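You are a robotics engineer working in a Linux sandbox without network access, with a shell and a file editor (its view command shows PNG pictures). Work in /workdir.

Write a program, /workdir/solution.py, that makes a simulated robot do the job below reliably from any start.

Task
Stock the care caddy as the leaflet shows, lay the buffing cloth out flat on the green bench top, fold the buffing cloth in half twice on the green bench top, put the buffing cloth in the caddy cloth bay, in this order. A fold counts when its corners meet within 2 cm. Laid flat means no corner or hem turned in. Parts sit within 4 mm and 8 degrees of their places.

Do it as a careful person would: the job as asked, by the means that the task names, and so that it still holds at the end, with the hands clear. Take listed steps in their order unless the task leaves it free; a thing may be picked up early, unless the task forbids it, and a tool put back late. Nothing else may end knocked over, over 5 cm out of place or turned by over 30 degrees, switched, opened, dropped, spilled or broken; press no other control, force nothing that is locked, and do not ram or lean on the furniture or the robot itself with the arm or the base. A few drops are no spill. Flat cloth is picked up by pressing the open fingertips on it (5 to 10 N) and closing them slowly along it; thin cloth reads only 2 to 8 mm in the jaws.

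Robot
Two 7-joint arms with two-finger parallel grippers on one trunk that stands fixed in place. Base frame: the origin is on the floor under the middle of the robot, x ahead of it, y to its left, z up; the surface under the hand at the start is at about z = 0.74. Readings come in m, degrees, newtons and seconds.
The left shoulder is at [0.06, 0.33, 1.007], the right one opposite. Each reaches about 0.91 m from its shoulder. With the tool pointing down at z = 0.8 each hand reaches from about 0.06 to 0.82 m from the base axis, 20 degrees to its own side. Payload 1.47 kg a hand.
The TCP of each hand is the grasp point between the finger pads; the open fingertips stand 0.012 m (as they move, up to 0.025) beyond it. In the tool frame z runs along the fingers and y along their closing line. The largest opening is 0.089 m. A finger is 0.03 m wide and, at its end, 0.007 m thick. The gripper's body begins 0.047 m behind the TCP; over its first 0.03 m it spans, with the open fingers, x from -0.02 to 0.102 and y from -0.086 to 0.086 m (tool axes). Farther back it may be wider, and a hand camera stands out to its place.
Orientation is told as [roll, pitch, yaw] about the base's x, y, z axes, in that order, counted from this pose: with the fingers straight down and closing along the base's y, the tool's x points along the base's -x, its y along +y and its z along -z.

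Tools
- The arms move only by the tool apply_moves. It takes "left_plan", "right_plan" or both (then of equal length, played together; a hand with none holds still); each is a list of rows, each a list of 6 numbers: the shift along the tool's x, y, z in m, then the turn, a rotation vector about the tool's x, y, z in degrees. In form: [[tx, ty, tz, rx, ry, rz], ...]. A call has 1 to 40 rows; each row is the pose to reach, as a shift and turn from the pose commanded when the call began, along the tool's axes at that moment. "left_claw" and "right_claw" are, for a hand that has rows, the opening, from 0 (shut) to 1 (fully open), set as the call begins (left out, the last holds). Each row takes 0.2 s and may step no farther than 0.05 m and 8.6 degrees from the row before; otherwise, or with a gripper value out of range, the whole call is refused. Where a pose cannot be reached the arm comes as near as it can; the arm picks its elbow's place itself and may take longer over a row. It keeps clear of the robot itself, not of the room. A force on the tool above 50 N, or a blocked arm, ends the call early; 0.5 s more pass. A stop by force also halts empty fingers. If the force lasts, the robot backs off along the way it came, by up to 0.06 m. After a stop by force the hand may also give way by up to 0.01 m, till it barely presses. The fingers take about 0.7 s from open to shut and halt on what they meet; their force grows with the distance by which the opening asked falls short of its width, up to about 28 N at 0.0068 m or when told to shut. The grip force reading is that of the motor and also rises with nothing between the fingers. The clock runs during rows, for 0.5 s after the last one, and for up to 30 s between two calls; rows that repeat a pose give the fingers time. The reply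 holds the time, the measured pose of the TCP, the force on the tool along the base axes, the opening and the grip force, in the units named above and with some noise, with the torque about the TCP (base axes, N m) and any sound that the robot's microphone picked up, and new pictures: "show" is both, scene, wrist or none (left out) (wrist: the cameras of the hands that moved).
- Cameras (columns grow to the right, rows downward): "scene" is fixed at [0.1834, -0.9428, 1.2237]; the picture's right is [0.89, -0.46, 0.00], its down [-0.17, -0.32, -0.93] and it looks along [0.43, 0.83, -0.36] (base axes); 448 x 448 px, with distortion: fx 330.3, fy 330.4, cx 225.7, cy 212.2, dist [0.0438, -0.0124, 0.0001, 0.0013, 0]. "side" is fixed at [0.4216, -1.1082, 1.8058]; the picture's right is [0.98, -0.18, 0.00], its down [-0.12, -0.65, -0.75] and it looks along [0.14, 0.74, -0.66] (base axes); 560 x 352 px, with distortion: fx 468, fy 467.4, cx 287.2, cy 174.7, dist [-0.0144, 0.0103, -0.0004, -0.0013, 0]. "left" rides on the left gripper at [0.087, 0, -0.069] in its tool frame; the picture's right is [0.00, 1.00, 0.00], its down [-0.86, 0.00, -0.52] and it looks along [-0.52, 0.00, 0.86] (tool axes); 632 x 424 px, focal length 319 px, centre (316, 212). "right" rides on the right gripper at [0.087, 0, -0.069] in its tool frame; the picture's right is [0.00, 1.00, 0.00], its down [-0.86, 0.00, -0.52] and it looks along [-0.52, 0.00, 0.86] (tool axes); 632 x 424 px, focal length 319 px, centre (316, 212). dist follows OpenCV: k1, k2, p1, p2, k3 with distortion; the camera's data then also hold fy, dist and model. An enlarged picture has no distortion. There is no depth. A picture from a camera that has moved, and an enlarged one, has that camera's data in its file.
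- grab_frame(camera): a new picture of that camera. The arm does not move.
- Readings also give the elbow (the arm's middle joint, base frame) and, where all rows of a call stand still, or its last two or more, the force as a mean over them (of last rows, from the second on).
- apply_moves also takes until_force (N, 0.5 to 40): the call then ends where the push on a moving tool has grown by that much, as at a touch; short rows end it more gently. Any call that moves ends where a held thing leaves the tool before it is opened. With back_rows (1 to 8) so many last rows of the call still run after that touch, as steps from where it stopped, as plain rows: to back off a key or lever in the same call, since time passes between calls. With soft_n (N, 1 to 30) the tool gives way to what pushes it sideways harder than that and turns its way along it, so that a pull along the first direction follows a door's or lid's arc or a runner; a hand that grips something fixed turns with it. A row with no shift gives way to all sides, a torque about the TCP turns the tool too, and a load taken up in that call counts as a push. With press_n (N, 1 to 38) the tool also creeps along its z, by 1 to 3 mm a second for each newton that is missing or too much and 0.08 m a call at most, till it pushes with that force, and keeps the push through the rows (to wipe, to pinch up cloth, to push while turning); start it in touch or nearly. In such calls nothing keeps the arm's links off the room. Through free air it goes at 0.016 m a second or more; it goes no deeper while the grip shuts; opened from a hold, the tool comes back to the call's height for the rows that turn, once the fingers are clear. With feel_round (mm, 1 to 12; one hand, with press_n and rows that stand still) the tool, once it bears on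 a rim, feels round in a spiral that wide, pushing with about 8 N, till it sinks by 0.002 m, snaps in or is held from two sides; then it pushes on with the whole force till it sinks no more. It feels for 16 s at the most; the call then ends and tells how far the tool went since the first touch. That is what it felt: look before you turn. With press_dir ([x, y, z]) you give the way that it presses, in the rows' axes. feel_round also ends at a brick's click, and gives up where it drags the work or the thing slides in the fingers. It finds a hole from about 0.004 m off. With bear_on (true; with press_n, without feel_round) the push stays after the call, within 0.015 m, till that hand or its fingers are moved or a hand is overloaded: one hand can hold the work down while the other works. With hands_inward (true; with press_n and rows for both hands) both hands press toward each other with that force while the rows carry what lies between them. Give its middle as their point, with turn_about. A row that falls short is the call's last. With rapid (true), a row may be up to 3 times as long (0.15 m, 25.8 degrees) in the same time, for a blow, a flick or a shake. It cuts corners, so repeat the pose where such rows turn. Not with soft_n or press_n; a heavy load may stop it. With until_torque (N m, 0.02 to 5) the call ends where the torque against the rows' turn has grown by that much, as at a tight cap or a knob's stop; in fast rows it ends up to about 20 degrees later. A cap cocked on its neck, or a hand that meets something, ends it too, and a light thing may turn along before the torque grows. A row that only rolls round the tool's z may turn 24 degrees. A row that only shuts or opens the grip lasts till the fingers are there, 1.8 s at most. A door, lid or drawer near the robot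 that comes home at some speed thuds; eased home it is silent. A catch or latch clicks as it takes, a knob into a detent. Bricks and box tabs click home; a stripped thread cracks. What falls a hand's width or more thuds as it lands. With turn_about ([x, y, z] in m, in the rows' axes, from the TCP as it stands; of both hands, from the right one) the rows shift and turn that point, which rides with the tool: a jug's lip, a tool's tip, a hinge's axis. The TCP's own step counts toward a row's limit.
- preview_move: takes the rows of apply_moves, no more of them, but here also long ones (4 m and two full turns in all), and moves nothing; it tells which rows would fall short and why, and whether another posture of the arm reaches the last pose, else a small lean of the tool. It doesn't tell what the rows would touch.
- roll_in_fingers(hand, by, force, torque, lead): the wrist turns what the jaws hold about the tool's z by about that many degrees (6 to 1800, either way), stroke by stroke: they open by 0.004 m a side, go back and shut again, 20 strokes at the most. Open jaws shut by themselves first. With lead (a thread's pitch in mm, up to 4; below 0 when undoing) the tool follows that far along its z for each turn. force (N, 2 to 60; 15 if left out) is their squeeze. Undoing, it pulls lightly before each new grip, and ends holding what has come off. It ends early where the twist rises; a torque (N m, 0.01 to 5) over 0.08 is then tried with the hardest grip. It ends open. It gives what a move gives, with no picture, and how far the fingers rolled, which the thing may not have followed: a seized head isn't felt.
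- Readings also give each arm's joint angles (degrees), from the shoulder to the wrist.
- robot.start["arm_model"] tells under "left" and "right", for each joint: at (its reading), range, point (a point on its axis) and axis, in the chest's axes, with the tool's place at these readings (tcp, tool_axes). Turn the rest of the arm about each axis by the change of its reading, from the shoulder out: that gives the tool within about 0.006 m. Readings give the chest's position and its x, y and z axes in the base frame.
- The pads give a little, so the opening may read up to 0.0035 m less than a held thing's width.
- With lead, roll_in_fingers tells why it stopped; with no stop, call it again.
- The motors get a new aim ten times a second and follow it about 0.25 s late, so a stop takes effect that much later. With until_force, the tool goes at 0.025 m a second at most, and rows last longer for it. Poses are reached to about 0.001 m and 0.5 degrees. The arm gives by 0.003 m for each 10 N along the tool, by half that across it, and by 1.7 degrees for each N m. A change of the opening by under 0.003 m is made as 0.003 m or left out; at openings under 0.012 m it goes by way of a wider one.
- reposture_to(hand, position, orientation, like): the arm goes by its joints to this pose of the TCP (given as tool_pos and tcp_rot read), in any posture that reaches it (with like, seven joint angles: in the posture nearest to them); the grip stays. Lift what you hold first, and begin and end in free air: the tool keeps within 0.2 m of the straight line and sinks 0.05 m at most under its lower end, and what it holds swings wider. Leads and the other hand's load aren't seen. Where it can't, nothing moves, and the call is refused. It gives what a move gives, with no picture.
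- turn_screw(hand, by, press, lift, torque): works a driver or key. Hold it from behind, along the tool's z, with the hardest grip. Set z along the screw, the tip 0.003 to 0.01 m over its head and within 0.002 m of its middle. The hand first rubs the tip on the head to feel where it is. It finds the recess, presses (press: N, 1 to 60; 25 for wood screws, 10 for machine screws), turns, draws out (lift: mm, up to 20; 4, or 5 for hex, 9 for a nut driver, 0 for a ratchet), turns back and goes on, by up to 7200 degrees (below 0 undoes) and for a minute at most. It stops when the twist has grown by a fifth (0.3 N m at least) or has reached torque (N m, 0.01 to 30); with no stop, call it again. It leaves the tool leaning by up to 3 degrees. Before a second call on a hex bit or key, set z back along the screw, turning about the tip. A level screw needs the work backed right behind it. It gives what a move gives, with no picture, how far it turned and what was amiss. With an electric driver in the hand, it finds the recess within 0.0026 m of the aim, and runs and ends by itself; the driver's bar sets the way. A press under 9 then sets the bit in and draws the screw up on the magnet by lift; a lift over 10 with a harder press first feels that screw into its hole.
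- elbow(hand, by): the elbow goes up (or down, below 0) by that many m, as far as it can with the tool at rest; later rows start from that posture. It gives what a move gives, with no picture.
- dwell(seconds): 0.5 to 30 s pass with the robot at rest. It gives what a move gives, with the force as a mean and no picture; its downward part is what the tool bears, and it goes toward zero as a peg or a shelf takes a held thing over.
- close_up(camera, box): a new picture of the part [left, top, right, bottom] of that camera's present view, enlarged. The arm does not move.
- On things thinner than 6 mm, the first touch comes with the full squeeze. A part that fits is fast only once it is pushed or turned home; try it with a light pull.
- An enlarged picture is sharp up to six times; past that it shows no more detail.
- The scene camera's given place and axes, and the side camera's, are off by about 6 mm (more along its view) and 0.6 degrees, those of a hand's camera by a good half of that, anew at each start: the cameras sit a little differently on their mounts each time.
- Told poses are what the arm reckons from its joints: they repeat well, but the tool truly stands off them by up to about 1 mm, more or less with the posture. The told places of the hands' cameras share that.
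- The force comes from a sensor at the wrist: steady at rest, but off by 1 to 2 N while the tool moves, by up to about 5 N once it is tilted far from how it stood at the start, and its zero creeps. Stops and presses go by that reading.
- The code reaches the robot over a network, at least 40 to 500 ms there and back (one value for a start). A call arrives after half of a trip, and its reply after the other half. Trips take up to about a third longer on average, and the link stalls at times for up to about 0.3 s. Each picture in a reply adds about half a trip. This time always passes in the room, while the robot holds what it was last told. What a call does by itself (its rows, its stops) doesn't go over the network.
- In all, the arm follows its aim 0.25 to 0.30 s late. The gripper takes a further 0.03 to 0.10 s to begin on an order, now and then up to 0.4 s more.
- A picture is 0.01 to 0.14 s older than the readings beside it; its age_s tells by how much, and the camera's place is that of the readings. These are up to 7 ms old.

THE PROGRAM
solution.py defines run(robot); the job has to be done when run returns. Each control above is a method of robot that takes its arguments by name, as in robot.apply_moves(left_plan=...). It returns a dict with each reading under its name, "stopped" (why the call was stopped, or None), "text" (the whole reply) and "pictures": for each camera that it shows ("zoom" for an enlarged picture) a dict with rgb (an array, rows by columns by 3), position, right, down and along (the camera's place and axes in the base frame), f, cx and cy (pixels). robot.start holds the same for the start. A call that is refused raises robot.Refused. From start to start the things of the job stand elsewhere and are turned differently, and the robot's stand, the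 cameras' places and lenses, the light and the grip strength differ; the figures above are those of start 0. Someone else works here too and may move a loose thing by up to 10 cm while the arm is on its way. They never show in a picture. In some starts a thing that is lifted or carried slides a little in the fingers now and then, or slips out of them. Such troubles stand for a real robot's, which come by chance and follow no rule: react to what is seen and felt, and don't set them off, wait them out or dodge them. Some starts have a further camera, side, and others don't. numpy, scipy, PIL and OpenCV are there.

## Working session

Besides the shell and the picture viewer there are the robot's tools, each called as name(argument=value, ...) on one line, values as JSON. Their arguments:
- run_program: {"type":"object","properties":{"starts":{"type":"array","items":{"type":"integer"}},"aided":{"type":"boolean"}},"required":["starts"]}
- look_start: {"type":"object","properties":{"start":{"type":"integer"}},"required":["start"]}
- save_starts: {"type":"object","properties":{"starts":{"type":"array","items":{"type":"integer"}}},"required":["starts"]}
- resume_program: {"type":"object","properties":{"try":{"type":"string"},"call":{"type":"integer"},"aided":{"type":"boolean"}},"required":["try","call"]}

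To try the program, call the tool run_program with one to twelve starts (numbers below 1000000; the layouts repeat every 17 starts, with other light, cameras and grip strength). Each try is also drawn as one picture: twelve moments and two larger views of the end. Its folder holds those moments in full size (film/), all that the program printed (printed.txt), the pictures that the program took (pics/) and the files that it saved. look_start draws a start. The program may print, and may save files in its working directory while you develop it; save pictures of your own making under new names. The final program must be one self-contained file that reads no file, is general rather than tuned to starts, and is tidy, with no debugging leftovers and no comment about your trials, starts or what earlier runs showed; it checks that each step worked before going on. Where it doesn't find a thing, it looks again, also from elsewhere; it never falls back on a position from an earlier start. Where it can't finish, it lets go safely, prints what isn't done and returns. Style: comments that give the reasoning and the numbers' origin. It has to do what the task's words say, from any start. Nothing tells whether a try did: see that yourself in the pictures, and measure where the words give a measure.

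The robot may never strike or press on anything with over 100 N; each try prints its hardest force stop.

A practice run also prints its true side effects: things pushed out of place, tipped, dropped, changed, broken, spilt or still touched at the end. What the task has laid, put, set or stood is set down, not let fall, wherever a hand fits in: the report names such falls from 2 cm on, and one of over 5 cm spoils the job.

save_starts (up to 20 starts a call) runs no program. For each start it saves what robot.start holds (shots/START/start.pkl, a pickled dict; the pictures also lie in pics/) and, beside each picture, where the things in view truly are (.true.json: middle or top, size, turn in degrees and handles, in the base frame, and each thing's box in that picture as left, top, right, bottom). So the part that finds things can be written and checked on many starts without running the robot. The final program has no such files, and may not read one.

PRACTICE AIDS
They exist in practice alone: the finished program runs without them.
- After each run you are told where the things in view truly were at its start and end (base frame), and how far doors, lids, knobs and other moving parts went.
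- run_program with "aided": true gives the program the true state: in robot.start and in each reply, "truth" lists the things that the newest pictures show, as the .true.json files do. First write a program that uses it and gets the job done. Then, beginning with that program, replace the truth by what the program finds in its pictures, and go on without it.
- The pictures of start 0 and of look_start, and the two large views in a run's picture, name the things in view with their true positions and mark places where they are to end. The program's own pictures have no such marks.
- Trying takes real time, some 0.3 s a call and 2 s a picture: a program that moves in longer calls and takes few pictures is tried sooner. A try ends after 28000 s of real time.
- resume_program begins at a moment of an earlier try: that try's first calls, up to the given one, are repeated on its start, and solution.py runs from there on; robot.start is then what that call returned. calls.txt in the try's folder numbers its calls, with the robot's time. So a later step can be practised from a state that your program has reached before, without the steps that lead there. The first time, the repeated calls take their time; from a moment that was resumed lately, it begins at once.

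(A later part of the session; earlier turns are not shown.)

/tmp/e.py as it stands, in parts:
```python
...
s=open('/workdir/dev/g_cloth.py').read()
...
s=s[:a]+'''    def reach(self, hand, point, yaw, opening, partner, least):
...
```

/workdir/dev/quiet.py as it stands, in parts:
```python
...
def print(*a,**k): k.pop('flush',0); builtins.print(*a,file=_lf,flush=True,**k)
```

```bash
cd /workdir && python3 dev/sum.py 117; cat dev/sum.py | head -30; cat dev/t_plan.py
```

```text
117_start102 .26 T t .20 .24 T t .25 J+ .20 .26 T t .37 J .36 J+ .47 J+ .60 .63 I>c+ .90 W2 .98* fold F1:(11)* again F2:(54) T t .55 J+ .61 J+ .87 S .87 W2 .97 W1 .98 W1+ .99* fold F1:(3)* again F2:(14)* stT away w8.0 B(12) T t .36 J+ .66 I>c+ .88 W2 .96 W2 .97 I>c+ .87 W2 .97 S .96 W1 .99* S .99* fold F1:(6)* rt 2456 1426.1 []
117_start103 .22 T t .12 .19 T t .30 J+ .26 .31 T t .22 J+ .56 J+ .48 J+ .86 W2+++ .93 W1 .97 W1 .98 W1 .98 I>c+ .87 W2+ .94 W1 1.00 W1 1.00 W1 !!there is no clear way for the right arm. 1.00 I>c+ .88 W2+++ 1.00* fold F1:(13)* again F2:(191) T t .33 J+ .38 J .38 J+ .59 I>+ .67 .73 I>c+ .77 W1 !!there is no clear way for the right arm. .77 W1 .78 I>c+ .73 W2 .78 W2+ !!there is no clear way for the left and right .83 W1 .84 W1 !!there is no clear way for the right arm. .84 I>c+ .87 W2 .97 W1 .98 rt 2427 1503.4 []
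117_start104 .24 T t .35 J .30 J+ .46 J+ .44 I>c+ .74 .76 I>c+ .92 W2 .98 W1 1.00* fold F1:(22)* again F2:(26)* stF T t .54 J .54 J+ .62 J+ .87 W2 .98 W2 1.01* S 1.01* fold F1:(203) W1 F1:(200) W1 !!there is no clear way for the left arm. F1:(200) T t .25 J+ .58 I>c+ .88 W2 .98 W2 1.00* S 1.00* fold F1:(6)* again F2:(31)* stF T t .33 J+ .44 J+ .83 rt 2407 1498.5 []
117_start107 .21 T t .18 .25 T t .28 J+ .55 I>c+ .79 .83 I>c+ .91 W2 1.00* S .99* fold F1:(13)* again F2:(55) T t .26 J+ .39 J .38 J+ .46 .52 I>c+ !!the right hand did not get to [0.4 0.1 1.2]. .43 I>c+ !!the right hand did not get to [0.4 0.1 1.2]. .50 I>c+ .34 .43 I<+ .35 .40 I>c+ .26 .36 I>c+ .26 T t .31 J+ .61 I>c+ .84 rt 2452 1174.0 []
117_start109 .23 T t .39 J+ .48 I>c+ .69 .74 I>c+ .71 I>c+ .73 W1 .81 W1 .83 S .83 W1 .85 W1 .87 W1 .92 W1 .93 W1 !!there is no clear way for the right arm. .93 I>c+ .43 T t .24 J .25 J+ .49 T t .41 J+ .98 S .98* fold F1:(27)* again F2:(205) T t .18 .21 T t .29 J+ .37 I>c+ .42 J !!the right hand did not get to [0.5 0.1 0.9]. .45 I>c+ .54 I<+ .39 T t .34 J+ .45 rt 2450 1353.8 []
117_start110 .21 T t .57 J+ .61 J+ .86 W2 .99* fold F1:(5)* again F2:(33) T t .26 J+ .32 I>c+ .40 .46 I>c+ .60 I>c+ .73 W1 .75 W1 .77 W2 .77 a>c .77 W1 .80 W1 !!there is no clear way for the right arm. .80 W1 .79 S .96 W1 .97 W1 .97 a> .95 I>c+ .90 W1 1.00* S 1.00* fold F1:(13)* again F2:(27)* stF T t .57 J+ .62 J+ .85 W2 .99* S .99 rt 2411 1490.1 []
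117_start112 .19 T t .07 .21 T t .29 J+ .73 a>c+ .76 S .80 W1 .78 S .79 W2 .83 W2 !!there is no clear way for the right arm. .83 W1+++ .87 W1+ .93 W1 .99* S .98 I>c+ .90 W1 .90 W1 .92 W1+++ .98* S .99* fold F1:(7)* again F2:(90) T t .16 .29 T t .30 J+ .45 T t .44 J+ .61 J+ .86 W1 .91 W1 .90 W1 .99* S 1.00* fold F1:(14)* again F2:(116) T t .48 J+ .42 J+ .39 rt 2433 1475.8 []
117_start113 .26 T t .27 J+ .31 .34 T t .36 J .34 J+ .46 I>s+ .40 .51 I>c+ .32 .40 I>c+ .37 .44 a<+ .43 .64 I>c+ .72 W2++ .82 W2 .83 W2+++ .88 S .91 W2+++ .98 W1 .98* fold F1:(33) W1 F1:(33) W1 F1:(33) I>c+ .34 .49 I< .48 I>c+ .62 I>c+ .91 W2++++ .95 W2 !!there is no clear way for the right arm. .95 W1 .91 I>c+ .92 W1 1.00* fold F1:(27) W2 F1:(27) W1 !!there is no clear way for the right arm. F1:(27) I>c+ .31 .50 I< .50 I>c+ .64 rt 2412 1472.7 []
117_start114 .19 T t .38 J+ .52 .62 I<+ .46 T t .37 J+ .24 .29 T t .34 J !!no hand can get its camera over the cloth. .36 T t .41 J+ .46 J+ .73 I<+ .58 I<+ !!the right hand did not get to [0.4 0.2 1.2]. .78 I<+ .80 W1 .83 W2 .98 S .96 W1 .97 W1 .97 W1 .98 I>c+ .89 W2 .99 W1 .98 W1 .98 I>c+ !!the arms have no clear way with the cloth. .26 T .29 I>c+ .52 a>c+ .25 BOX rt 2464 1348.7 []
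117_start115 .19 T t .22 J+ .38 J+ .79 I>c+ .88 W2++ .99 W1 1.00 I>c+ .87 W1 .90 W1 1.00* fold F1:(7)* again F2:(190) T t .39 J+ .48 J+ .86 W2 .91 W2++++ .99* S .99* fold F1:(20)* again F2:(92) T t .48 J .47 J+ .58 J .60 J+ .77 a<+ .70 I>c+ .60 I>c+ .41 T t .24 J .23 J !!the right hand did not get to [0.5 0.2 0.9]. .27 T t .27 J .27 rt 2458 1496.4 []
117_start117 .19 T t .34 J .33 J+ .30 T t .27 J .26 J+ .36 I>+ .54 J+ .38 J+ .87 W2 1.00* fold F1:(19)* again F2:(69) T t .29 J+ .40 T t .33 J .32 J+ .27 J+ .58 T t .43 J .44 J+ .54 a>s+ .34 T t .39 J+ .42 rt 2431 1175.0 []
117_start118 .25 T t .18 .26 T t .32 J+ .49 J+ .78 .82 I>c+ .88 W1 .91 W2++ 1.00* fold F1:(4)* again F2:(114) T t .49 J+ .63 J+ .81 I>c+ .91 W1 1.00 W2 1.01 I>c+ .88 W1+ .91 W1++ .94 W1 1.01* fold F1:(5)* again F2:(62) T t .31 J .30 J+ .47 T t .36 J !!the arms have no clear way with the cloth. .45 I<+ .60 J+ .73 a>+ .89 rt 2475 1515.3 []
import sys,glob,re
for d in sorted(glob.glob(f'/workdir/runs/{sys.argv[1]}_*'),key=lambda s:int(s.split('start')[1])):
    out=[]
    for l in open(d+'/log.txt'):
        if 'LOOK' in l:
            m=re.search(r'folds=(\w+) open=([\d.]+)',l); a=re.search(r'apart (\d+)',l); n='neat=1' in l
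            out.append(('B' if 'bay=1' in l else 'F'+m[1]+':' if m[1]!='None' else '')+(m[2].lstrip('0') if not a else '('+a[1]+')')+('*' if n else ''))
        elif ' chose ' in l:
            v=eval('['+l.split('] [')[-1]); out.append(('a' if v[0] else 'I')+('<' if v[1]<0 else '>')+('c' if v[2]>270 else 's' if v[2]<200 else ''))
        elif ' wipe ' in l: out.append('W%d'%l.count('['))
        elif ' fold ' in l: out.append('fold')
        elif ' again ' in l: out.append('again')
        elif ' away ' in l: out.append('away')
        elif ' trail ' in l: out.append('T')
        elif ' trailed ' in l: out.append('t')
        elif ' join ' in l: out.append('J')
        elif ' shift [' in l: out.append('S')
        elif ' raised ' in l: out.append('r'+l.split('[')[-1].strip()[:-1])
        elif ' scoop ' in l: out.append('w'+'/'.join(re.findall(r' w([\d.]+)',l)))
        elif 'stacked' in l: out.append('st'+l.split()[-1][0])
        elif ' stretched' in l: out[-1]+='+'
        elif 'With the cloth' in l:
            s='!!'+l[16:60].strip()
            if s not in out[-2:]: out.append(s)
        elif 'BOXED' in l: out.append('BOX') if 'BOX' not in out[-2:] else 0
        elif l.startswith('DONE'): out.append('DONE')
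        elif l.startswith('rt'): out.append(l.strip())
        elif 'Error' in l or 'Failed:' in l: out.append('['+l.strip()[-60:]+']')
    print(d.split('/')[-1],' '.join(out))
import os
exec(open('/workdir/dev/fake.py').read())
VAR=eval(os.environ.get("VAR","{'left':2}")); Cloth.variant=lambda s,k,d:VAR.get(k,d)
def dbg(s,tag,hands,*a):
    if tag in('chose','fold','away','wipe','again','trail','join','shift'): print(' ',tag,*[(np.array(x)*1e3).round().astype(int).tolist() for x in (a if tag=='wipe' else a[-1:])],end='')
    if tag=='felt': print(' FELT',end='')
    if tag=='stretched': print(' span%.2f'%(s.rig.pose('left')[0][1]-s.rig.pose('right')[0][1]),end='')
    if tag in('shut','scoop','laid','trailed'): print('  ',*[f"{h[0]}:yaw{bearing(-s.rig.pose(h)[1][:,0])%360:.0f} ln{np.degrees(np.arccos(-s.rig.pose(h)[1][2,2])):.0f} sw{np.degrees(Chain.swivel(s.rig.chain[h].forward(s.rig.joints()[h])[2])):.0f}" for h in hands],end='')
Cloth.debug=dbg
def mk(poly,only=None):
    c=np.mean(poly,0); R=attitude(180); v=View(dict(rgb=np.full((600,600,3),100,np.uint8),f=500,cx=300,cy=300,position=at(c,1.24),right=[0,-1,0],down=[-1,0,0],along=[0,0,-1]))
    px=np.zeros((600,600),np.uint8); cv2.fillPoly(px,[v.project(np.array([at(p,BENCH) for p in poly])).round().astype(np.int32)],1)
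    o=Outline(v,px,v.free,BENCH+0.002); T=o.tips()
    if only is not None:
        T=[t for t in T if min(np.linalg.norm(t.point-poly[i]) for i in only)<0.02]
        for t in T: t.merit=0.9
    o.tips=lambda:T; return o
Bench.recheck_caddy=lambda s,v:True; hand_view0=hand_view
def hand_view(rig,hand,reply=None): return hand_view0(rig,hand,reply) if reply else hand_view0(rig,hand,rig.robot.start)
W=os.environ.get('W','dlwf')
for n in map(int,sys.argv[1:]):
    r,b,g=setup(n); c=Cloth(b); print('\nstart',n,round(c.front,3),round(c.right,3),b.leaflet,end='')
    def look():
        h=c.hover(c.spot); P=g.pose(h); print(' view',h[0],(P[0]+P[1]@CAMERA_AT-c.spot)[:2].round(2),end='')
    def step(name,f,w=0.003):
        t=time.time(); t1=r.t; k=r.rep; print('\n ',name,end=''); r.least=w
        try: look(); x=f()
        except Failed as e: import traceback; print(' FAILED',e,[f.name for f in traceback.extract_tb(e.__traceback__)][2:],end=''); c.holding=[]
        else: print(' ->',x,end='')
        print(f' cpu{time.time()-t:.1f} sim{r.t-t1:.0f} rep{r.rep-k}',end='')
    h=at(r.T['buffing cloth']['centre'],BENCH); m=c.middle; S=SIDE/2
    H=[h+(0.03,0.12,0),h+(-0.06,0.02,0),h+(-0.02,-0.1,0),h+(0.06,-0.02,0)]
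    if 'd' in W:
        for k,sd in ((0,1),(1,-1),(2,1),(3,-1),('bay',1)):
            bay=b.caddy.point(Caddy.BAY,BENCH)
            step('draw',lambda:c.draw_out(mk(H,[k]) if k!='bay' else mk([bay+0.07*np.array(v) for v in ((1,1,0),(1,-1,0),(-1,-1,0),(-1,1,0))],[2])))
            if not c.holding: continue
            hd=at(c.fingertip('left'),BENCH); u=c.way; t=hd-0.35*u; v=np.cross(UP,u)*sd; B=hd-0.2*u+0.07*v; t=t+(k==2)*0.07*u+0.02*v
            D=[hd,B,t,t+0.15*u-0.05*v]
            step('tail',lambda:c.take_second(mk(D,[2])))
            if c.holding==['right']:
                p=at(c.fingertip('right'),BENCH); A=p+((-0.2,0.17,0),(-0.25,0.09,0))[k==2]
                step('apex',lambda:c.take_second(mk([p+(0.02,-0.03,0),p+(0.02,0.35,0),A],[2])))
            print(' holding',c.holding,end=''); c.set_down()
    C=[m+(-S,S,0),m+(-S,-S,0),m+(S,-S,0),m+(S,S,0)]
    for nm,only in (('near',(0,1)),('far',(2,3)))*('l' in W): step(nm,lambda:c.lay_out(mk(C,only)))
    def rect(t,w,a,b): u=np.cross(w,UP); return [t+i*a/2*w+j*b/2*u for i,j in ((1,1),(1,-1),(-1,-1),(-1,1))]
    def wp(fl):
        o=mk(C); o.flaps=lambda:fl; c.wiped=[]; return c.wipe(o)
    def sh(o): c.shifts=0; return c.shift(o,0.022)
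    if 's' in W:
        for d,a in (((-0.07,0,0),0),((0.08,0.04,0),10),((0,-0.04,0),-20),((0.05,0.1,0),30)): step('shift',lambda:sh(mk(rect(m+d,heading(a),SIDE,SIDE))))
    if 'w' in W:
        step('wipefar',lambda:wp([(m+(S-0.08,s*(S-0.04),0),0) for s in (1,-1)]))
        step('wipenear',lambda:wp([(m+(-S+0.06,s*(S-0.04),0),180) for s in (1,-1)]))
        for i in range(4): step('wipec%d'%i,lambda:wp([(m+0.72*(C[i]-m),bearing(C[i]-m))]))
    if 'f' in W:
      for a in eval(os.environ.get('A','[0]')):
        w=heading(a); c.folds=0; step('fold1',lambda:c.fold(mk(rect(m+(float(os.environ.get('DX',0)),0,0),w,SIDE,SIDE))))
        if c.folds==1:
            step('turn',lambda:sh(mk(rect(c.spot,heading(a/2),S,SIDE))))
            step('fold2',lambda:c.fold_again(mk(rect(m,heading(90+a/2),S,SIDE))),0.005)
        if c.folds==2:
            step('felt',lambda:c.stacked(mk(rect(c.spot,w,S,S))),0.0)
            step('bay',lambda:c.put_away(mk(rect(c.spot,w,S,S))),0.01)
            step('felt',lambda:c.stacked(mk(rect(c.spot,heading(np.degrees(b.caddy.pose[2])),S,S))),0.0)
```

```bash
cd /workdir && python3 - <<'E'
import glob,re,numpy as np
for d in sorted(glob.glob('runs/117_*')):
    L=[l for l in open(d+'/log.txt') if 'LOOK' in l]
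    for i,l in enumerate(L):
        m=re.search(r'folds=(\w+) open=([\d.]+) whole=(\w+) bay=\d neat=(\d) sides (\[.*?\]) stray (\d+) mid (\[.*?\]) truth (\[\[.*?\]\]) ([\d.]+) ([\d.]+)',l)
        if m and m[1] in('None','0') and float(m[2])>=0.965:
            C=np.array(eval(m[8])); s=np.linalg.norm((C-np.roll(C,1,0))[:,:2],axis=1).round().astype(int)
            nx=re.search(r'folds=1.*apart (\d+)',L[i+1]) if i+1<len(L) else None
            print(d[-3:],l.split()[0],m[2],m[3][0],'*' if m[4]=='1' else ' ',m[5],m[6],'| true',s.tolist(),(C[:,2]-741).tolist(),m[9],m[10],'F1',nx[1] if nx else '')
E
```

```text
102 #328 0.98 T * [296, 287, 289, 293] 9 | true [294, 270, 292, 296] [0, 2, 5, 0] 0.98 0.755 F1 11
102 #458 0.97 T   [298, 297, 287, 280] 17 | true [294, 270, 263, 291] [0, 26, 0, 2] 0.96 0.767 F1 
102 #472 0.98 T   [297, 296, 292, 282] 5 | true [294, 289, 284, 291] [0, 3, 0, 2] 0.97 0.751 F1 
102 #486 0.99 T * [295, 294, 291, 289] 4 | true [294, 289, 291, 289] [0, 3, 0, 2] 0.98 0.749 F1 3
102 #654 0.97 T   [292, 282, 291, 296] 6 | true [289, 288, 282, 279] [0, 6, 15, 0] 0.97 0.756 F1 
102 #693 0.97 T   [295, 293, 291, 296] 54 | true [249, 292, 291, 222] [1, 0, 0, 4] 0.96 0.763 F1 
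102 #717 0.99 T * [294, 289, 292, 296] 8 | true [287, 292, 291, 275] [0, 0, 0, 20] 0.97 0.761 F1 
102 #727 0.99 T * [295, 291, 292, 295] 10 | true [287, 292, 292, 277] [0, 0, 0, 20] 0.98 0.761 F1 6
103 #280 0.97 F   [297, 291, 287, 289] 11 | true [286, 279, 293, 284] [2, 2, 0, 0] 0.95 0.756 F1 
103 #301 0.98 F   [297, 290, 287, 292] 11 | true [290, 279, 293, 284] [0, 2, 0, 0] 0.96 0.756 F1 
103 #315 0.98 F   [295, 290, 288, 292] 12 | true [290, 280, 293, 282] [0, 2, 1, 0] 0.96 0.755 F1 
103 #381 1.00 F   [297, 288, 296, 295] 11 | true [288, 291, 288, 285] [6, 4, 2, 13] 0.98 0.755 F1 
103 #395 1.00 F   [298, 288, 295, 295] 11 | true [288, 291, 289, 284] [6, 4, 2, 13] 0.97 0.755 F1 
103 #401 1.00 F   [298, 289, 295, 295] 11 | true [288, 291, 289, 284] [6, 4, 2, 13] 0.97 0.755 F1 
103 #461 1.00 T * [298, 288, 291, 299] 7 | true [296, 283, 290, 290] [0, 0, 5, 0] 0.97 0.753 F1 13
103 #788 0.97 T   [295, 292, 287, 289] 13 | true [280, 281, 266, 272] [1, 17, 8, 11] 0.96 0.758 F1 
103 #810 0.98 T   [295, 292, 291, 291] 13 | true [280, 281, 272, 271] [1, 17, 9, 11] 0.96 0.758 F1 
104 #277 0.98 T   [300, 303, 279, 281] 12 | true [289, 294, 278, 282] [0, 3, 10, 14] 0.96 0.755 F1 
104 #299 1.00 T * [299, 300, 293, 289] 6 | true [286, 292, 289, 286] [0, 2, 9, 14] 0.99 0.755 F1 22
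104 #444 0.98 T   [296, 288, 293, 297] 30 | true [283, 251, 252, 286] [6, 6, 7, 8] 0.97 0.753 F1 
104 #464 1.01 T * [296, 292, 294, 296] 5 | true [288, 287, 292, 286] [5, 12, 7, 8] 0.98 0.753 F1 
104 #474 1.01 T * [295, 295, 292, 298] 5 | true [288, 286, 292, 287] [6, 13, 7, 8] 0.99 0.754 F1 203
104 #602 0.98 T   [299, 296, 289, 291] 24 | true [283, 281, 261, 281] [2, 0, 6, 4] 0.96 0.761 F1 
104 #619 1.00 T * [301, 296, 290, 292] 9 | true [292, 294, 282, 286] [2, 0, 6, 0] 0.98 0.756 F1 
104 #629 1.00 T * [292, 301, 298, 288] 9 | true [292, 294, 283, 287] [2, 0, 6, 0] 0.97 0.756 F1 6
107 #241 1.00 T * [297, 293, 289, 296] 5 | true [290, 284, 289, 294] [11, 10, 4, 0] 0.99 0.756 F1 
107 #252 0.99 T * [292, 297, 293, 290] 4 | true [291, 285, 288, 294] [10, 10, 5, 0] 0.98 0.755 F1 13
109 #433 0.98 T   [297, 301, 282, 284] 12 | true [292, 293, 290, 267] [0, 0, 15, 0] 0.96 0.756 F1 
109 #449 0.98 T * [293, 295, 289, 288] 9 | true [290, 291, 291, 277] [0, 0, 14, 0] 0.96 0.755 F1 27
110 #280 0.99 T * [293, 294, 296, 289] 4 | true [292, 294, 292, 285] [2, 6, 11, 2] 0.98 0.753 F1 5
110 #589 0.97 T   [294, 282, 288, 293] 15 | true [287, 273, 281, 274] [6, 0, 0, 0] 0.96 0.751 F1 
110 #604 0.97 T   [294, 285, 290, 292] 15 | true [286, 273, 281, 279] [6, 0, 0, 0] 0.96 0.75 F1 
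110 #666 1.00 T * [290, 297, 296, 294] 8 | true [291, 281, 282, 288] [0, 12, 0, 0] 0.99 0.753 F1 
110 #677 1.00 T * [292, 295, 297, 294] 10 | true [290, 282, 282, 286] [0, 11, 0, 0] 0.98 0.752 F1 13
110 #811 0.99 T * [297, 297, 293, 286] 11 | true [290, 276, 294, 289] [1, 5, 0, 0] 0.98 0.754 F1 
110 #822 0.99 T   [296, 297, 296, 285] 12 | true [288, 278, 294, 291] [1, 5, 0, 0] 0.98 0.754 F1 
112 #332 0.99 T * [298, 294, 289, 290] 11 | true [284, 286, 289, 284] [8, 7, 0, 4] 0.97 0.754 F1 
112 #350 0.98 T   [299, 292, 285, 293] 14 | true [287, 283, 287, 284] [7, 7, 1, 3] 0.97 0.754 F1 
112 #437 0.98 T * [287, 294, 296, 289] 5 | true [282, 289, 291, 276] [7, 0, 0, 21] 0.97 0.762 F1 
112 #454 0.99 T * [296, 297, 289, 291] 5 | true [282, 292, 293, 278] [7, 0, 0, 21] 0.97 0.762 F1 7
112 #673 0.99 T * [293, 287, 294, 297] 9 | true [286, 274, 282, 286] [10, 24, 8, 8] 0.97 0.765 F1 
112 #689 1.00 T * [295, 290, 292, 300] 9 | true [289, 275, 280, 286] [9, 25, 8, 8] 0.97 0.766 F1 14
113 #447 0.98 T   [295, 298, 286, 284] 9 | true [289, 293, 290, 276] [0, 0, 2, 10] 0.96 0.755 F1 
113 #470 0.98 T * [296, 297, 286, 287] 6 | true [285, 293, 290, 282] [0, 0, 2, 0] 0.97 0.753 F1 33
113 #710 1.00 T * [298, 296, 291, 295] 9 | true [282, 292, 295, 292] [0, 0, 0, 0] 0.99 0.751 F1 27
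114 #417 0.98 T   [293, 287, 294, 297] 23 | true [275, 287, 290, 271] [0, 0, 8, -23] 0.98 0.75 F1 
114 #452 0.97 F   [294, 288, 281, 299] 16 | true [294, 276, 284, 283] [0, 0, 8, 0] 0.97 0.751 F1 
114 #473 0.97 F   [294, 288, 288, 297] 20 | true [292, 277, 288, 282] [0, 0, 8, 0] 0.98 0.751 F1 
114 #487 0.98 F   [293, 289, 290, 295] 19 | true [292, 280, 290, 282] [0, 0, 8, 0] 0.98 0.751 F1 
114 #528 0.99 F   [295, 289, 291, 298] 21 | true [287, 286, 289, 289] [2, 0, 1, 16] 0.98 0.757 F1 
114 #543 0.98 F   [294, 288, 291, 297] 21 | true [287, 289, 288, 289] [2, 0, 0, 16] 0.98 0.757 F1 
114 #564 0.98 F   [294, 290, 290, 295] 20 | true [288, 289, 289, 287] [2, 0, 1, 16] 0.98 0.757 F1 
115 #223 0.99 T   [296, 292, 291, 296] 22 | true [292, 259, 264, 291] [12, 9, 1, 0] 0.97 0.757 F1 
115 #247 1.00 T   [295, 294, 296, 294] 13 | true [292, 273, 277, 291] [11, 21, 1, 0] 0.98 0.762 F1 
115 #314 1.00 T * [296, 293, 295, 292] 3 | true [295, 294, 295, 287] [0, 0, 0, 4] 1.0 0.751 F1 7
115 #453 0.99 T * [295, 290, 291, 294] 9 | true [274, 287, 287, 274] [0, 15, 1, 20] 0.97 0.761 F1 
115 #468 0.99 T * [297, 292, 290, 295] 8 | true [277, 287, 289, 273] [0, 16, 2, 20] 0.98 0.761 F1 20
117 #285 1.00 T * [296, 292, 295, 293] 6 | true [289, 287, 286, 285] [4, 15, 1, 13] 0.99 0.756 F1 19
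118 #296 1.00 T * [299, 290, 291, 297] 7 | true [288, 284, 275, 293] [9, 21, 0, 0] 0.98 0.762 F1 4
118 #439 1.00 T   [297, 296, 291, 299] 28 | true [254, 293, 296, 264] [0, 3, 0, 23] 0.97 0.764 F1 
118 #458 1.01 T   [295, 295, 295, 299] 21 | true [259, 294, 295, 271] [0, 2, 0, 10] 0.98 0.756 F1 
118 #546 1.01 T * [297, 297, 292, 294] 5 | true [289, 286, 295, 294] [5, 6, 0, 0] 0.99 0.753 F1 5
```

```bash
cd /workdir && cat dev/a_motion.py
```

```text
import contextlib
import itertools

import cv2
import numpy as np
from scipy import ndimage, optimize
from scipy.spatial.distance import cdist
from scipy.spatial.transform import Rotation

HANDS = ("left", "right")
OTHER = {"left": "right", "right": "left"}
UP = np.array([0.0, 0.0, 1.0])
BENCH = 0.74                                # height of the bench top, as given

# ---------------------------------------------------------------------------
# The hand, from the robot's description
# ---------------------------------------------------------------------------
FINGERS_DOWN = np.diag([-1.0, 1.0, -1.0])   # tool axes at roll = pitch = yaw = 0
FULL_OPENING = 0.089
CAMERA_AT = np.array([0.087, 0.0, -0.069])  # in the tool's frame


class Failed(Exception):
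    """A step could not be done; the text says which."""


def tip_length(opening):
    """How far the fingertips stand beyond the TCP. They swing on links, from
    0.012 m when open to 0.025 m (the values between: touched on the bench)."""
    return float(np.interp(opening, [0.0, 0.022, 0.044, 0.067, 0.089],
                           [0.0242, 0.025, 0.0237, 0.0195, 0.012]))


def hand_boxes(opening):
    """The hand as boxes (two corners each, tool frame), measured in pictures
    of one hand taken by the other. The first ten are the fingers and their links."""
    tip, pad = tip_length(opening), opening / 2
    finger = [(0.0, 0.008, 0.008), (0.008, 0.040, 0.014), (0.040, 0.052, 0.024),
              (0.052, 0.064, 0.033), (0.064, 0.095, 0.044)]     # from and to (behind the tip), thickness
    boxes = [[(-0.016, side * pad, tip - end), (0.016, side * (pad + thick), tip - start)]
             for side in (1, -1) for start, end, thick in finger]
    boxes += [[(-0.024, -0.053, -0.100), (0.030, 0.053, -0.047)],     # body
              [(-0.038, -0.053, -0.190), (0.038, 0.053, -0.100)],
              [(-0.058, -0.016, -0.122), (-0.030, 0.016, -0.080)],    # box on its back
              [(0.030, -0.006, -0.130), (0.075, 0.006, -0.090)],      # the camera and its stalk
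              [(0.073, -0.016, -0.100), (0.112, 0.016, -0.063)]]
    return np.array(boxes)


def box_points(box, spacing):
    """Points on a box's faces, corners included, at most `spacing` apart."""
    counts = np.ceil(np.abs(box[1] - box[0]) / spacing).astype(int) + 1
    index = np.indices(counts).reshape(3, -1).T
    index = index[((index == 0) | (index == counts - 1)).any(1)]
    return box[0] + index / (counts - 1) * (box[1] - box[0])


def hand_points(opening, spacing=0.011):
    return np.vstack([box_points(box, spacing) for box in hand_boxes(opening)])


class Block:
    """An obstacle: a box whose upright edges are rounded by `radius`, so also a cylinder."""

    def __init__(self, centre, axes, half, radius=0.0):
        self.centre, self.axes, self.half, self.radius = centre, axes, np.array(half), radius

    def points(self):
        return self.centre + box_points(np.array([-self.half, self.half]), 0.05) @ self.axes.T

    def distance(self, points):
        beyond = np.maximum(np.abs((points - self.centre) @ self.axes) - self.half, 0)
        sideways = np.maximum(np.hypot(beyond[..., 0], beyond[..., 1]) - self.radius, 0)
        return np.hypot(sideways, beyond[..., 2])


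def turn(axis, angle):
    """Rotation matrix about a unit axis, angle in radians (Rodrigues)."""
    x, y, z = axis
    cross = np.array([[0, -z, y], [z, 0, -x], [-y, x, 0]])
    return np.eye(3) + np.sin(angle) * cross + (1 - np.cos(angle)) * cross @ cross


def rotvec(matrix):
    return Rotation.from_matrix(matrix).as_rotvec()


def heading(degrees):
    """Level unit vector at that angle from the base's x."""
    return np.array([np.cos(np.radians(degrees)), np.sin(np.radians(degrees)), 0.0])


def bearing(vector):
    return float(np.degrees(np.arctan2(vector[1], vector[0])))


def wrap(degrees, period=360.0):
    return (degrees + period / 2) % period - period / 2


def unit(vector):
    return np.asarray(vector, float) / max(np.linalg.norm(vector), 1e-9)


def at(xy, z):
    return np.array([xy[0], xy[1], z], float)


def attitude(yaw, lean=0.0, toward=0.0):
    """Tool axes: fingers down, turned by yaw, then leant so that the tips
    swing by `lean` degrees toward the heading `toward`."""
    return (turn(np.cross(heading(toward), UP), np.radians(lean))
            @ turn(UP, np.radians(yaw)) @ FINGERS_DOWN)


# ---------------------------------------------------------------------------
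# Kinematics. The robot does not keep its arms off the room, so every path is
# first played through on this model.
# ---------------------------------------------------------------------------
class Chain:
    """One arm, built from robot.start["arm_model"]."""

    HAND = hand_points(0.06, spacing=0.035)

    def __init__(self, model, chest):
        self.zero = np.radians(model["at"])
        self.limits = np.radians(model["range"])
        self.points = np.array(model["point"]) + chest
        self.axes = np.array([unit(a) for a in model["axis"]])
        self.tcp = np.array(model["tcp"]) + chest
        self.tool = np.array(model["tool_axes"]).T
        self.shoulder = self.points[0]

    def forward(self, q):
        """TCP, tool axes, and each joint's point and axis at the angles q."""
        rot, shift = np.eye(3), np.zeros(3)
        points, axes = np.empty((7, 3)), np.empty((7, 3))
        for i in range(7):
            points[i] = rot @ self.points[i] + shift
            axes[i] = rot @ self.axes[i]
            rot = rot @ turn(self.axes[i], q[i] - self.zero[i])
            shift = points[i] - rot @ self.points[i]
        return rot @ self.tcp + shift, rot @ self.tool, points, axes

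    @staticmethod
    def swivel(points):
        """Angle of the elbow about the line shoulder-wrist; 0 is on top, and
        it grows toward the robot's left."""
        line = unit(points[4] - points[0])
        left = unit(np.cross(UP, line))
        elbow = points[3] - points[0]
        return np.arctan2(elbow @ left, elbow @ np.cross(line, left))

    def solve(self, q, pos, rot, swivel=None, rounds=8):
        """Joint angles for a pose by least-norm steps from q, which is how
        the robot itself picks its elbow. None if the pose is not reached."""
        q = np.array(q, float)
        for _ in range(rounds):
            p, r, points, axes = self.forward(q)
            error = np.r_[pos - p, rotvec(rot @ r.T)]
            jac = np.vstack([np.cross(axes, p - points).T, axes.T])
            if swivel is not None:
                now = self.swivel(points)
                slope = [(self.swivel(self.forward(q + 1e-4 * e)[2]) - now) / 1e-4
                         for e in np.eye(7)]
                jac = np.vstack([jac, 0.2 * np.array(slope)])
                error = np.r_[error, 0.2 * (swivel - now)]
            if np.abs(error).max() < 3e-4:
                return q
            step = jac.T @ np.linalg.solve(jac @ jac.T + 1e-5 * np.eye(len(error)), error)
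            q += step * min(1.0, 0.4 / np.abs(step).max())
        return None

    def posture(self, pos, rot, swivel, like=None):
        """Joint angles with the elbow above, swung by `swivel` (radians). The shoulder's three
        joints can put it there in two ways; the one is taken that is nearer to the angles `like`."""
        azimuth = np.radians(bearing(pos - self.shoulder))
        sense = self.axes[0][2]        # the left arm counts its odd joints the other way
        side = np.sign(swivel)
        seed = np.array([sense * (azimuth + 1.3 * side), 0.5 * abs(side),
                         -sense * 1.3 * side, 1.9, 0.0, 1.2, 0.0])
        r = self.forward(seed)[1]
        seed[6] = sense * np.arctan2(rot[:, 0] @ r[:, 1], rot[:, 0] @ r[:, 0])
        q = self.solve(seed, pos, rot, swivel, rounds=40)
        if q is None:
            return None
        twins = np.array([q, np.r_[q[0] + np.pi, -q[1], q[2] + np.pi, q[3:]]])
        twins[:, 0::2] = wrap(twins[:, 0::2], 2 * np.pi)
        if like is None or np.argmin(np.abs(twins - like)[:, :3].sum(1)) == 0:
            return twins[0]
        return self.solve(twins[1], pos, rot, swivel)

    def spheres(self, q):
        """Centres and radii of spheres round the links and on the hand. The
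        housings at the elbow stand 0.115 m out to one side, those at the wrist 0.08 m."""
        p, r, points, axes = self.forward(q)
        elbow, wrist = points[3], points[4]
        housing = elbow + 0.07 * axes[3]
        arm = [elbow, housing, points[2], 0.6 * housing + 0.4 * wrist, 0.3 * elbow + 0.7 * wrist,
               wrist + 0.035 * axes[5], wrist - 0.035 * axes[5], points[6]]
        return (np.vstack([arm, p - 0.21 * r[:, 2], p + self.HAND @ r.T]),
                np.r_[np.full(9, 0.048), np.zeros(len(self.HAND))])


def between(start, goal, share, spin):
    """The pose part of the way from start to goal. `spin` adds whole turns
    about the fingers' axis, to go round the way that joint 7 has room for."""
    (p0, r0), (p1, r1) = start, goal
    axis = np.cross(r0[:, 2], r1[:, 2])
    swing = np.arctan2(np.linalg.norm(axis), r0[:, 2] @ r1[:, 2])
    axis = unit(axis)
    rest = (turn(axis, swing) @ r0).T @ r1
    twist = np.arctan2(rest[1, 0], rest[0, 0]) + 2 * np.pi * spin
    return (p0 + share * (p1 - p0), turn(axis, share * swing) @ r0 @ turn(UP, share * twist),
            np.degrees(np.hypot(swing, twist)))


class Rig:
    """The robot, moved by poses in the base frame."""

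    # Swivels of the elbows to choose from, the usual one first. The left elbow leans inward, away
    # from the wall, and so far that the upper arm does not pass the upright, where it could flip.
    SWIVELS = {"left": np.radians([-30, -45, -37, -60, -15, -75, 20, 40]), "right": np.radians([0, -25, -50, 20])}
    # Room kept to the joints' ends (degrees): near them the robot swings its elbow.
    MARGIN = np.radians([[12, 12, 12, 22, 12, 12, 35], [12, 12, 12, 10, 12, 12, 35]])

    def __init__(self, robot):
        self.robot = robot
        self.now = robot.start
        chest = np.array(robot.start["chest position"])
        self.chain = {h: Chain(robot.start["arm_model"][h], chest) for h in HANDS}
        self.mount = {h: np.zeros(6) for h in HANDS}   # the cameras' errors, once measured
        self.light = {}                                # the green top's colour in each
        self.wall_y = None
        self.obstacles = []      # Blocks that the whole arm keeps off

    def call(self, name, **args):
        reply = getattr(self.robot, name)(**args)
        if "left_tool_pos" in reply:
            self.now = reply
        return reply

    def pose(self, hand):
        rot = Rotation.from_euler("xyz", self.now[hand + "_tcp_rot"], degrees=True)
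        return np.array(self.now[hand + "_tool_pos"]), rot.as_matrix() @ FINGERS_DOWN

    def joints(self):
        return {h: np.radians(self.now[h + "_joint angles"]) for h in HANDS}

    def opening(self, hand):
        return self.now[hand + "_gripper_width"]

    # -- planning -------------------------------------------------------------
    def off_the_room(self, centres, radii):
        """The least distance of these spheres from the wall and the obstacles."""
        wall = np.inf if self.wall_y is None else (self.wall_y - centres[:, 1] - radii).min()
        return min([wall] + [(block.distance(centres) - radii).min() for block in self.obstacles])

    def room(self, joints, hands):
        """The least distance of these arms from the wall, the obstacles and the other arm. The
        robot itself halts where a link comes within 0.03 m of the other arm, so that much is taken off."""
        spheres = {h: self.chain[h].spheres(joints[h]) for h in HANDS}
        (left, left_radii), (right, right_radii) = spheres.values()
        link = (left_radii[:, None] + right_radii) > 0
        least = (cdist(left, right) - left_radii[:, None] - right_radii - np.where(link, 0.035, 0.012)).min()
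        return min([least] + [self.off_the_room(*spheres[h]) for h in hands])

    def slack(self, joints, hands):
        """The least room that any joint has beyond its margin (radians). An upper arm that
        comes upright with the elbow bent sideways can flip over, so that counts as an end too."""
        least = np.inf
        for q, limits in ((joints[h], self.chain[h].limits) for h in hands):
            upright = max(abs(q[1]) - np.radians(15), 0.6 - abs(np.sin(q[2])))
            least = min(least, upright, (np.array([q - limits[:, 0], limits[:, 1] - q]) - self.MARGIN).min())
        return least

    def follow(self, joints, rows, lenient=False):
        """Joint angles after the hands' rows, or None if an arm falls short or comes
        too near a joint's end or an obstacle (unless it is leaving). What was planned
        is done leniently, as an elbow is never quite where the plan had it."""
        slack = min(self.slack(joints, rows) - 0.03, 0) - 0.12 * lenient
        room = min(self.room(joints, rows) - 0.004, 0.008) - 0.004 * lenient
        joints = dict(joints)
        for poses in zip(*rows.values()):
            for hand, pose in zip(rows, poses):
                joints[hand] = self.chain[hand].solve(joints[hand], *pose)
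                if joints[hand] is None:
                    return None
            if self.slack(joints, rows) < slack or self.room(joints, rows) < room:
                return None
        return joints

    def way(self, paths, joints=None, lenient=False):
        """The whole turns about the fingers (see `between`) with which the hands get along
        their paths, and the joint angles then; None for both if they can't."""
        joints = joints or self.joints()
        starts = {h: self.chain[h].forward(joints[h])[:2] for h in paths}
        for turns in itertools.product((0, 1, -1), repeat=len(paths)):
            spins = dict(zip(paths, turns))
            end = self.follow(joints, self.rows(starts, paths, 0.05, 12.0, spins), lenient)
            if end is not None:
                return spins, end
        return None, None

    def harmless(self, paths):
        """Whether the arms touch nothing on these paths, though they may fall short or swing their elbows."""
        for hand, poses in self.rows({h: self.pose(h) for h in paths}, paths, 0.01, 4.0).items():
            chain, q = self.chain[hand], self.joints()[hand]
            least = min(self.off_the_room(*chain.spheres(q)) - 0.002, 0.02)
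            for pose in poses:
                nearer = chain.solve(q, *pose)
                q = q if nearer is None else nearer
                if self.off_the_room(*chain.spheres(q)) < least:
                    return False
        return True

    def postures(self, poses, choices=None, room=0.012):
        """One after another, the joint angles that put these hands at their poses with that much room."""
        found = {h: {} for h in poses}
        orders = itertools.product(*(range(len(self.SWIVELS[h][:choices])) for h in poses))
        for order in sorted(orders, key=sum):
            joints = self.joints()
            for hand, i in zip(poses, order):
                if i not in found[hand]:
                    usual = found[hand].get(0)
                    q = self.chain[hand].posture(*poses[hand], self.SWIVELS[hand][i], usual)
                    # The elbow has to get there from its usual place without the upper arm passing the upright.
                    found[hand][i] = None if i and q is not None and q[1] * usual[1] < 0 and abs(usual[1]) > 0.26 else q
                joints[hand] = found[hand][i]
                if found[hand].get(0) is None:      # out of reach, whatever the elbow does
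                    return
            if all(q is not None for q in joints.values()):
                if self.slack(joints, poses) >= 0 and self.room(joints, poses) >= room:
                    yield joints

    def rehearsals(self, paths, choices=None, room=0.012):
        """One after another, the joint angles at the paths' first poses from which the hands get through the rest."""
        starts = {h: path[0] for h, path in paths.items()}
        rows = self.rows(starts, {h: path[1:] for h, path in paths.items()}, 0.06, 15.0)
        return (joints for joints in self.postures(starts, choices, room) if self.follow(joints, rows) is not None)

    def rehearse(self, paths, choices=None):
        return next(self.rehearsals(paths, choices), None)

    def fits(self, hand, poses):
        """Whether the hand, in its usual posture, can go through these poses."""
        return self.rehearse({hand: poses}, choices=1) is not None

    @staticmethod
    def rows(starts, paths, step, degrees, spins=None):
        """The hands' paths, cut alike into rows of at most step and degrees."""
        here = dict(starts)
        rows = {h: [] for h in paths}
        for i in range(len(next(iter(paths.values())))):
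            spin = {h: spins[h] if spins and i == 0 else 0 for h in paths}
            count = max(max(np.linalg.norm(paths[h][i][0] - here[h][0]) / step,
                            between(here[h], paths[h][i], 0, spin[h])[2] / degrees) for h in paths)
            count = max(1, int(np.ceil(count)))
            for h in paths:
                rows[h] += [between(here[h], paths[h][i], k / count, spin[h])[:2]
                            for k in range(1, count + 1)]
                here[h] = paths[h][i]
        return rows

    # -- moving ---------------------------------------------------------------
    def play(self, paths, step=0.04, degrees=8.0, hold=0, grip=None, anyway=False, **options):
        """Move the hands together through their lists of (position, axes).
        `anyway` is for short moves, such as letting go, that need not go well as long as they are harmless."""
        spins = self.way(paths)[0] or self.way(paths, lenient=True)[0]
        if spins is None and not (anyway and self.harmless(paths)):
            raise Failed(f"there is no clear way for the {' and '.join(paths)} arm")
        starts = {h: self.pose(h) for h in paths}
        rows = {h: r + r[-1:] * hold for h, r in self.rows(starts, paths, step, degrees, spins).items()}
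        for first in range(0, len(next(iter(rows.values()))), 40):
            for h in paths:
                pos, rot = starts[h]
                part = rows[h][first:first + 40]
                options[h + "_plan"] = [np.r_[(p - pos) @ rot, np.degrees(rotvec(rot.T @ r))].tolist()
                                        for p, r in part]
                if grip is not None:
                    options[h + "_claw"] = float(np.clip(grip / FULL_OPENING, 0, 1))
                starts[h] = part[-1]
            reply = self.call("apply_moves", **options)
            if reply["stopped"]:
                break
        return reply

    def go(self, hand, pos, rot=None, **options):
        rot = self.pose(hand)[1] if rot is None else rot
        return self.play({hand: [(np.asarray(pos, float), rot)]}, **options)

    def grip(self, hands, opening, rows=1, **options):
        """Set the opening (m) with the arms at rest."""
        for h in [hands] if isinstance(hands, str) else hands:
            options[h + "_plan"] = [[0.0] * 6] * rows
            options[h + "_claw"] = float(np.clip(opening / FULL_OPENING, 0, 1))
        return self.call("apply_moves", **options)

    def swing_elbow(self, hand, goal=None, tolerance=8.0):
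        """Bring the elbow to where it is at the joint angles `goal`, or to its usual place. The robot goes there
        by its joints; the tool then dips by 15 mm in a step of 25 degrees, or by 2.5 mm in one of 10. From a posture of
        another kind it swings wide, which is only done high above the things: False if it is not done for that reason."""
        chain, (pos, rot), joints = self.chain[hand], self.pose(hand), self.joints()
        now = chain.swivel(chain.forward(joints[hand])[2])
        swivel = self.SWIVELS[hand][0] if goal is None else chain.swivel(chain.forward(goal)[2])
        last = chain.posture(pos, rot, swivel, goal)
        if last is None or np.abs(last - joints[hand]).max() < np.radians(tolerance):
            return True
        if self.slack({**joints, hand: last}, [hand]) < -0.2 or self.room({**joints, hand: last}, [hand]) < 0:
            return True
        steps, step = [joints[hand]], np.radians(10 if pos[2] < BENCH + 0.07 else 25)
        for value in np.linspace(now, swivel, int(np.ceil(abs(swivel - now) / step)) + 1)[1:-1]:
            q = chain.solve(steps[-1], pos, rot, value, rounds=30)
            if q is not None and self.slack({hand: q}, [hand]) > -0.15:
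                steps.append(q)
        steps.append(last)
        for passed in (np.linspace(a, b, 9) for a, b in zip(steps, steps[1:])):
            swept = np.array([chain.spheres(q)[0][-len(chain.HAND):] for q in passed])
            room = min(self.room({**joints, hand: q}, [hand]) for q in passed)
            if np.abs(swept - swept[0]).max() > 0.03 and (swept[..., 2].min() < BENCH + 0.14 or room < -0.03):
                return False
        try:
            for q in steps[1:]:
                self.call("reposture_to", hand=hand, position=pos.tolist(),
                          orientation=list(self.now[hand + "_tcp_rot"]), like=np.degrees(q).tolist())
        except self.robot.Refused:
            pass        # nothing has moved then, and the next move is checked from where the elbow is
        return True

    def prepare(self, paths):
        """Swing the elbows, if need be, so that the hands get along these paths. False if they can't."""
        if self.way(paths)[0] is not None:
            return True
        room = min(self.room(self.joints(), paths) - 0.004, 0.012)
        for joints in itertools.islice(self.rehearsals({h: [self.pose(h)] + p for h, p in paths.items()}, room=room), 3):
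            for hand in paths:
                self.swing_elbow(hand, joints[hand], 2.0)
            if self.way(paths)[0] is not None:
                return True
        return self.way(paths, lenient=True)[0] is not None

    def insist(self, *choices, **options):
        """A short move that has to be made: the first of these paths that is clear, or else is harmless."""
        tests = (lambda paths: self.way(paths, lenient=True)[0], self.prepare, self.harmless)
        return self.play(next((paths for test in tests for paths in choices if test(paths)), choices[0]), anyway=True, **options)
```

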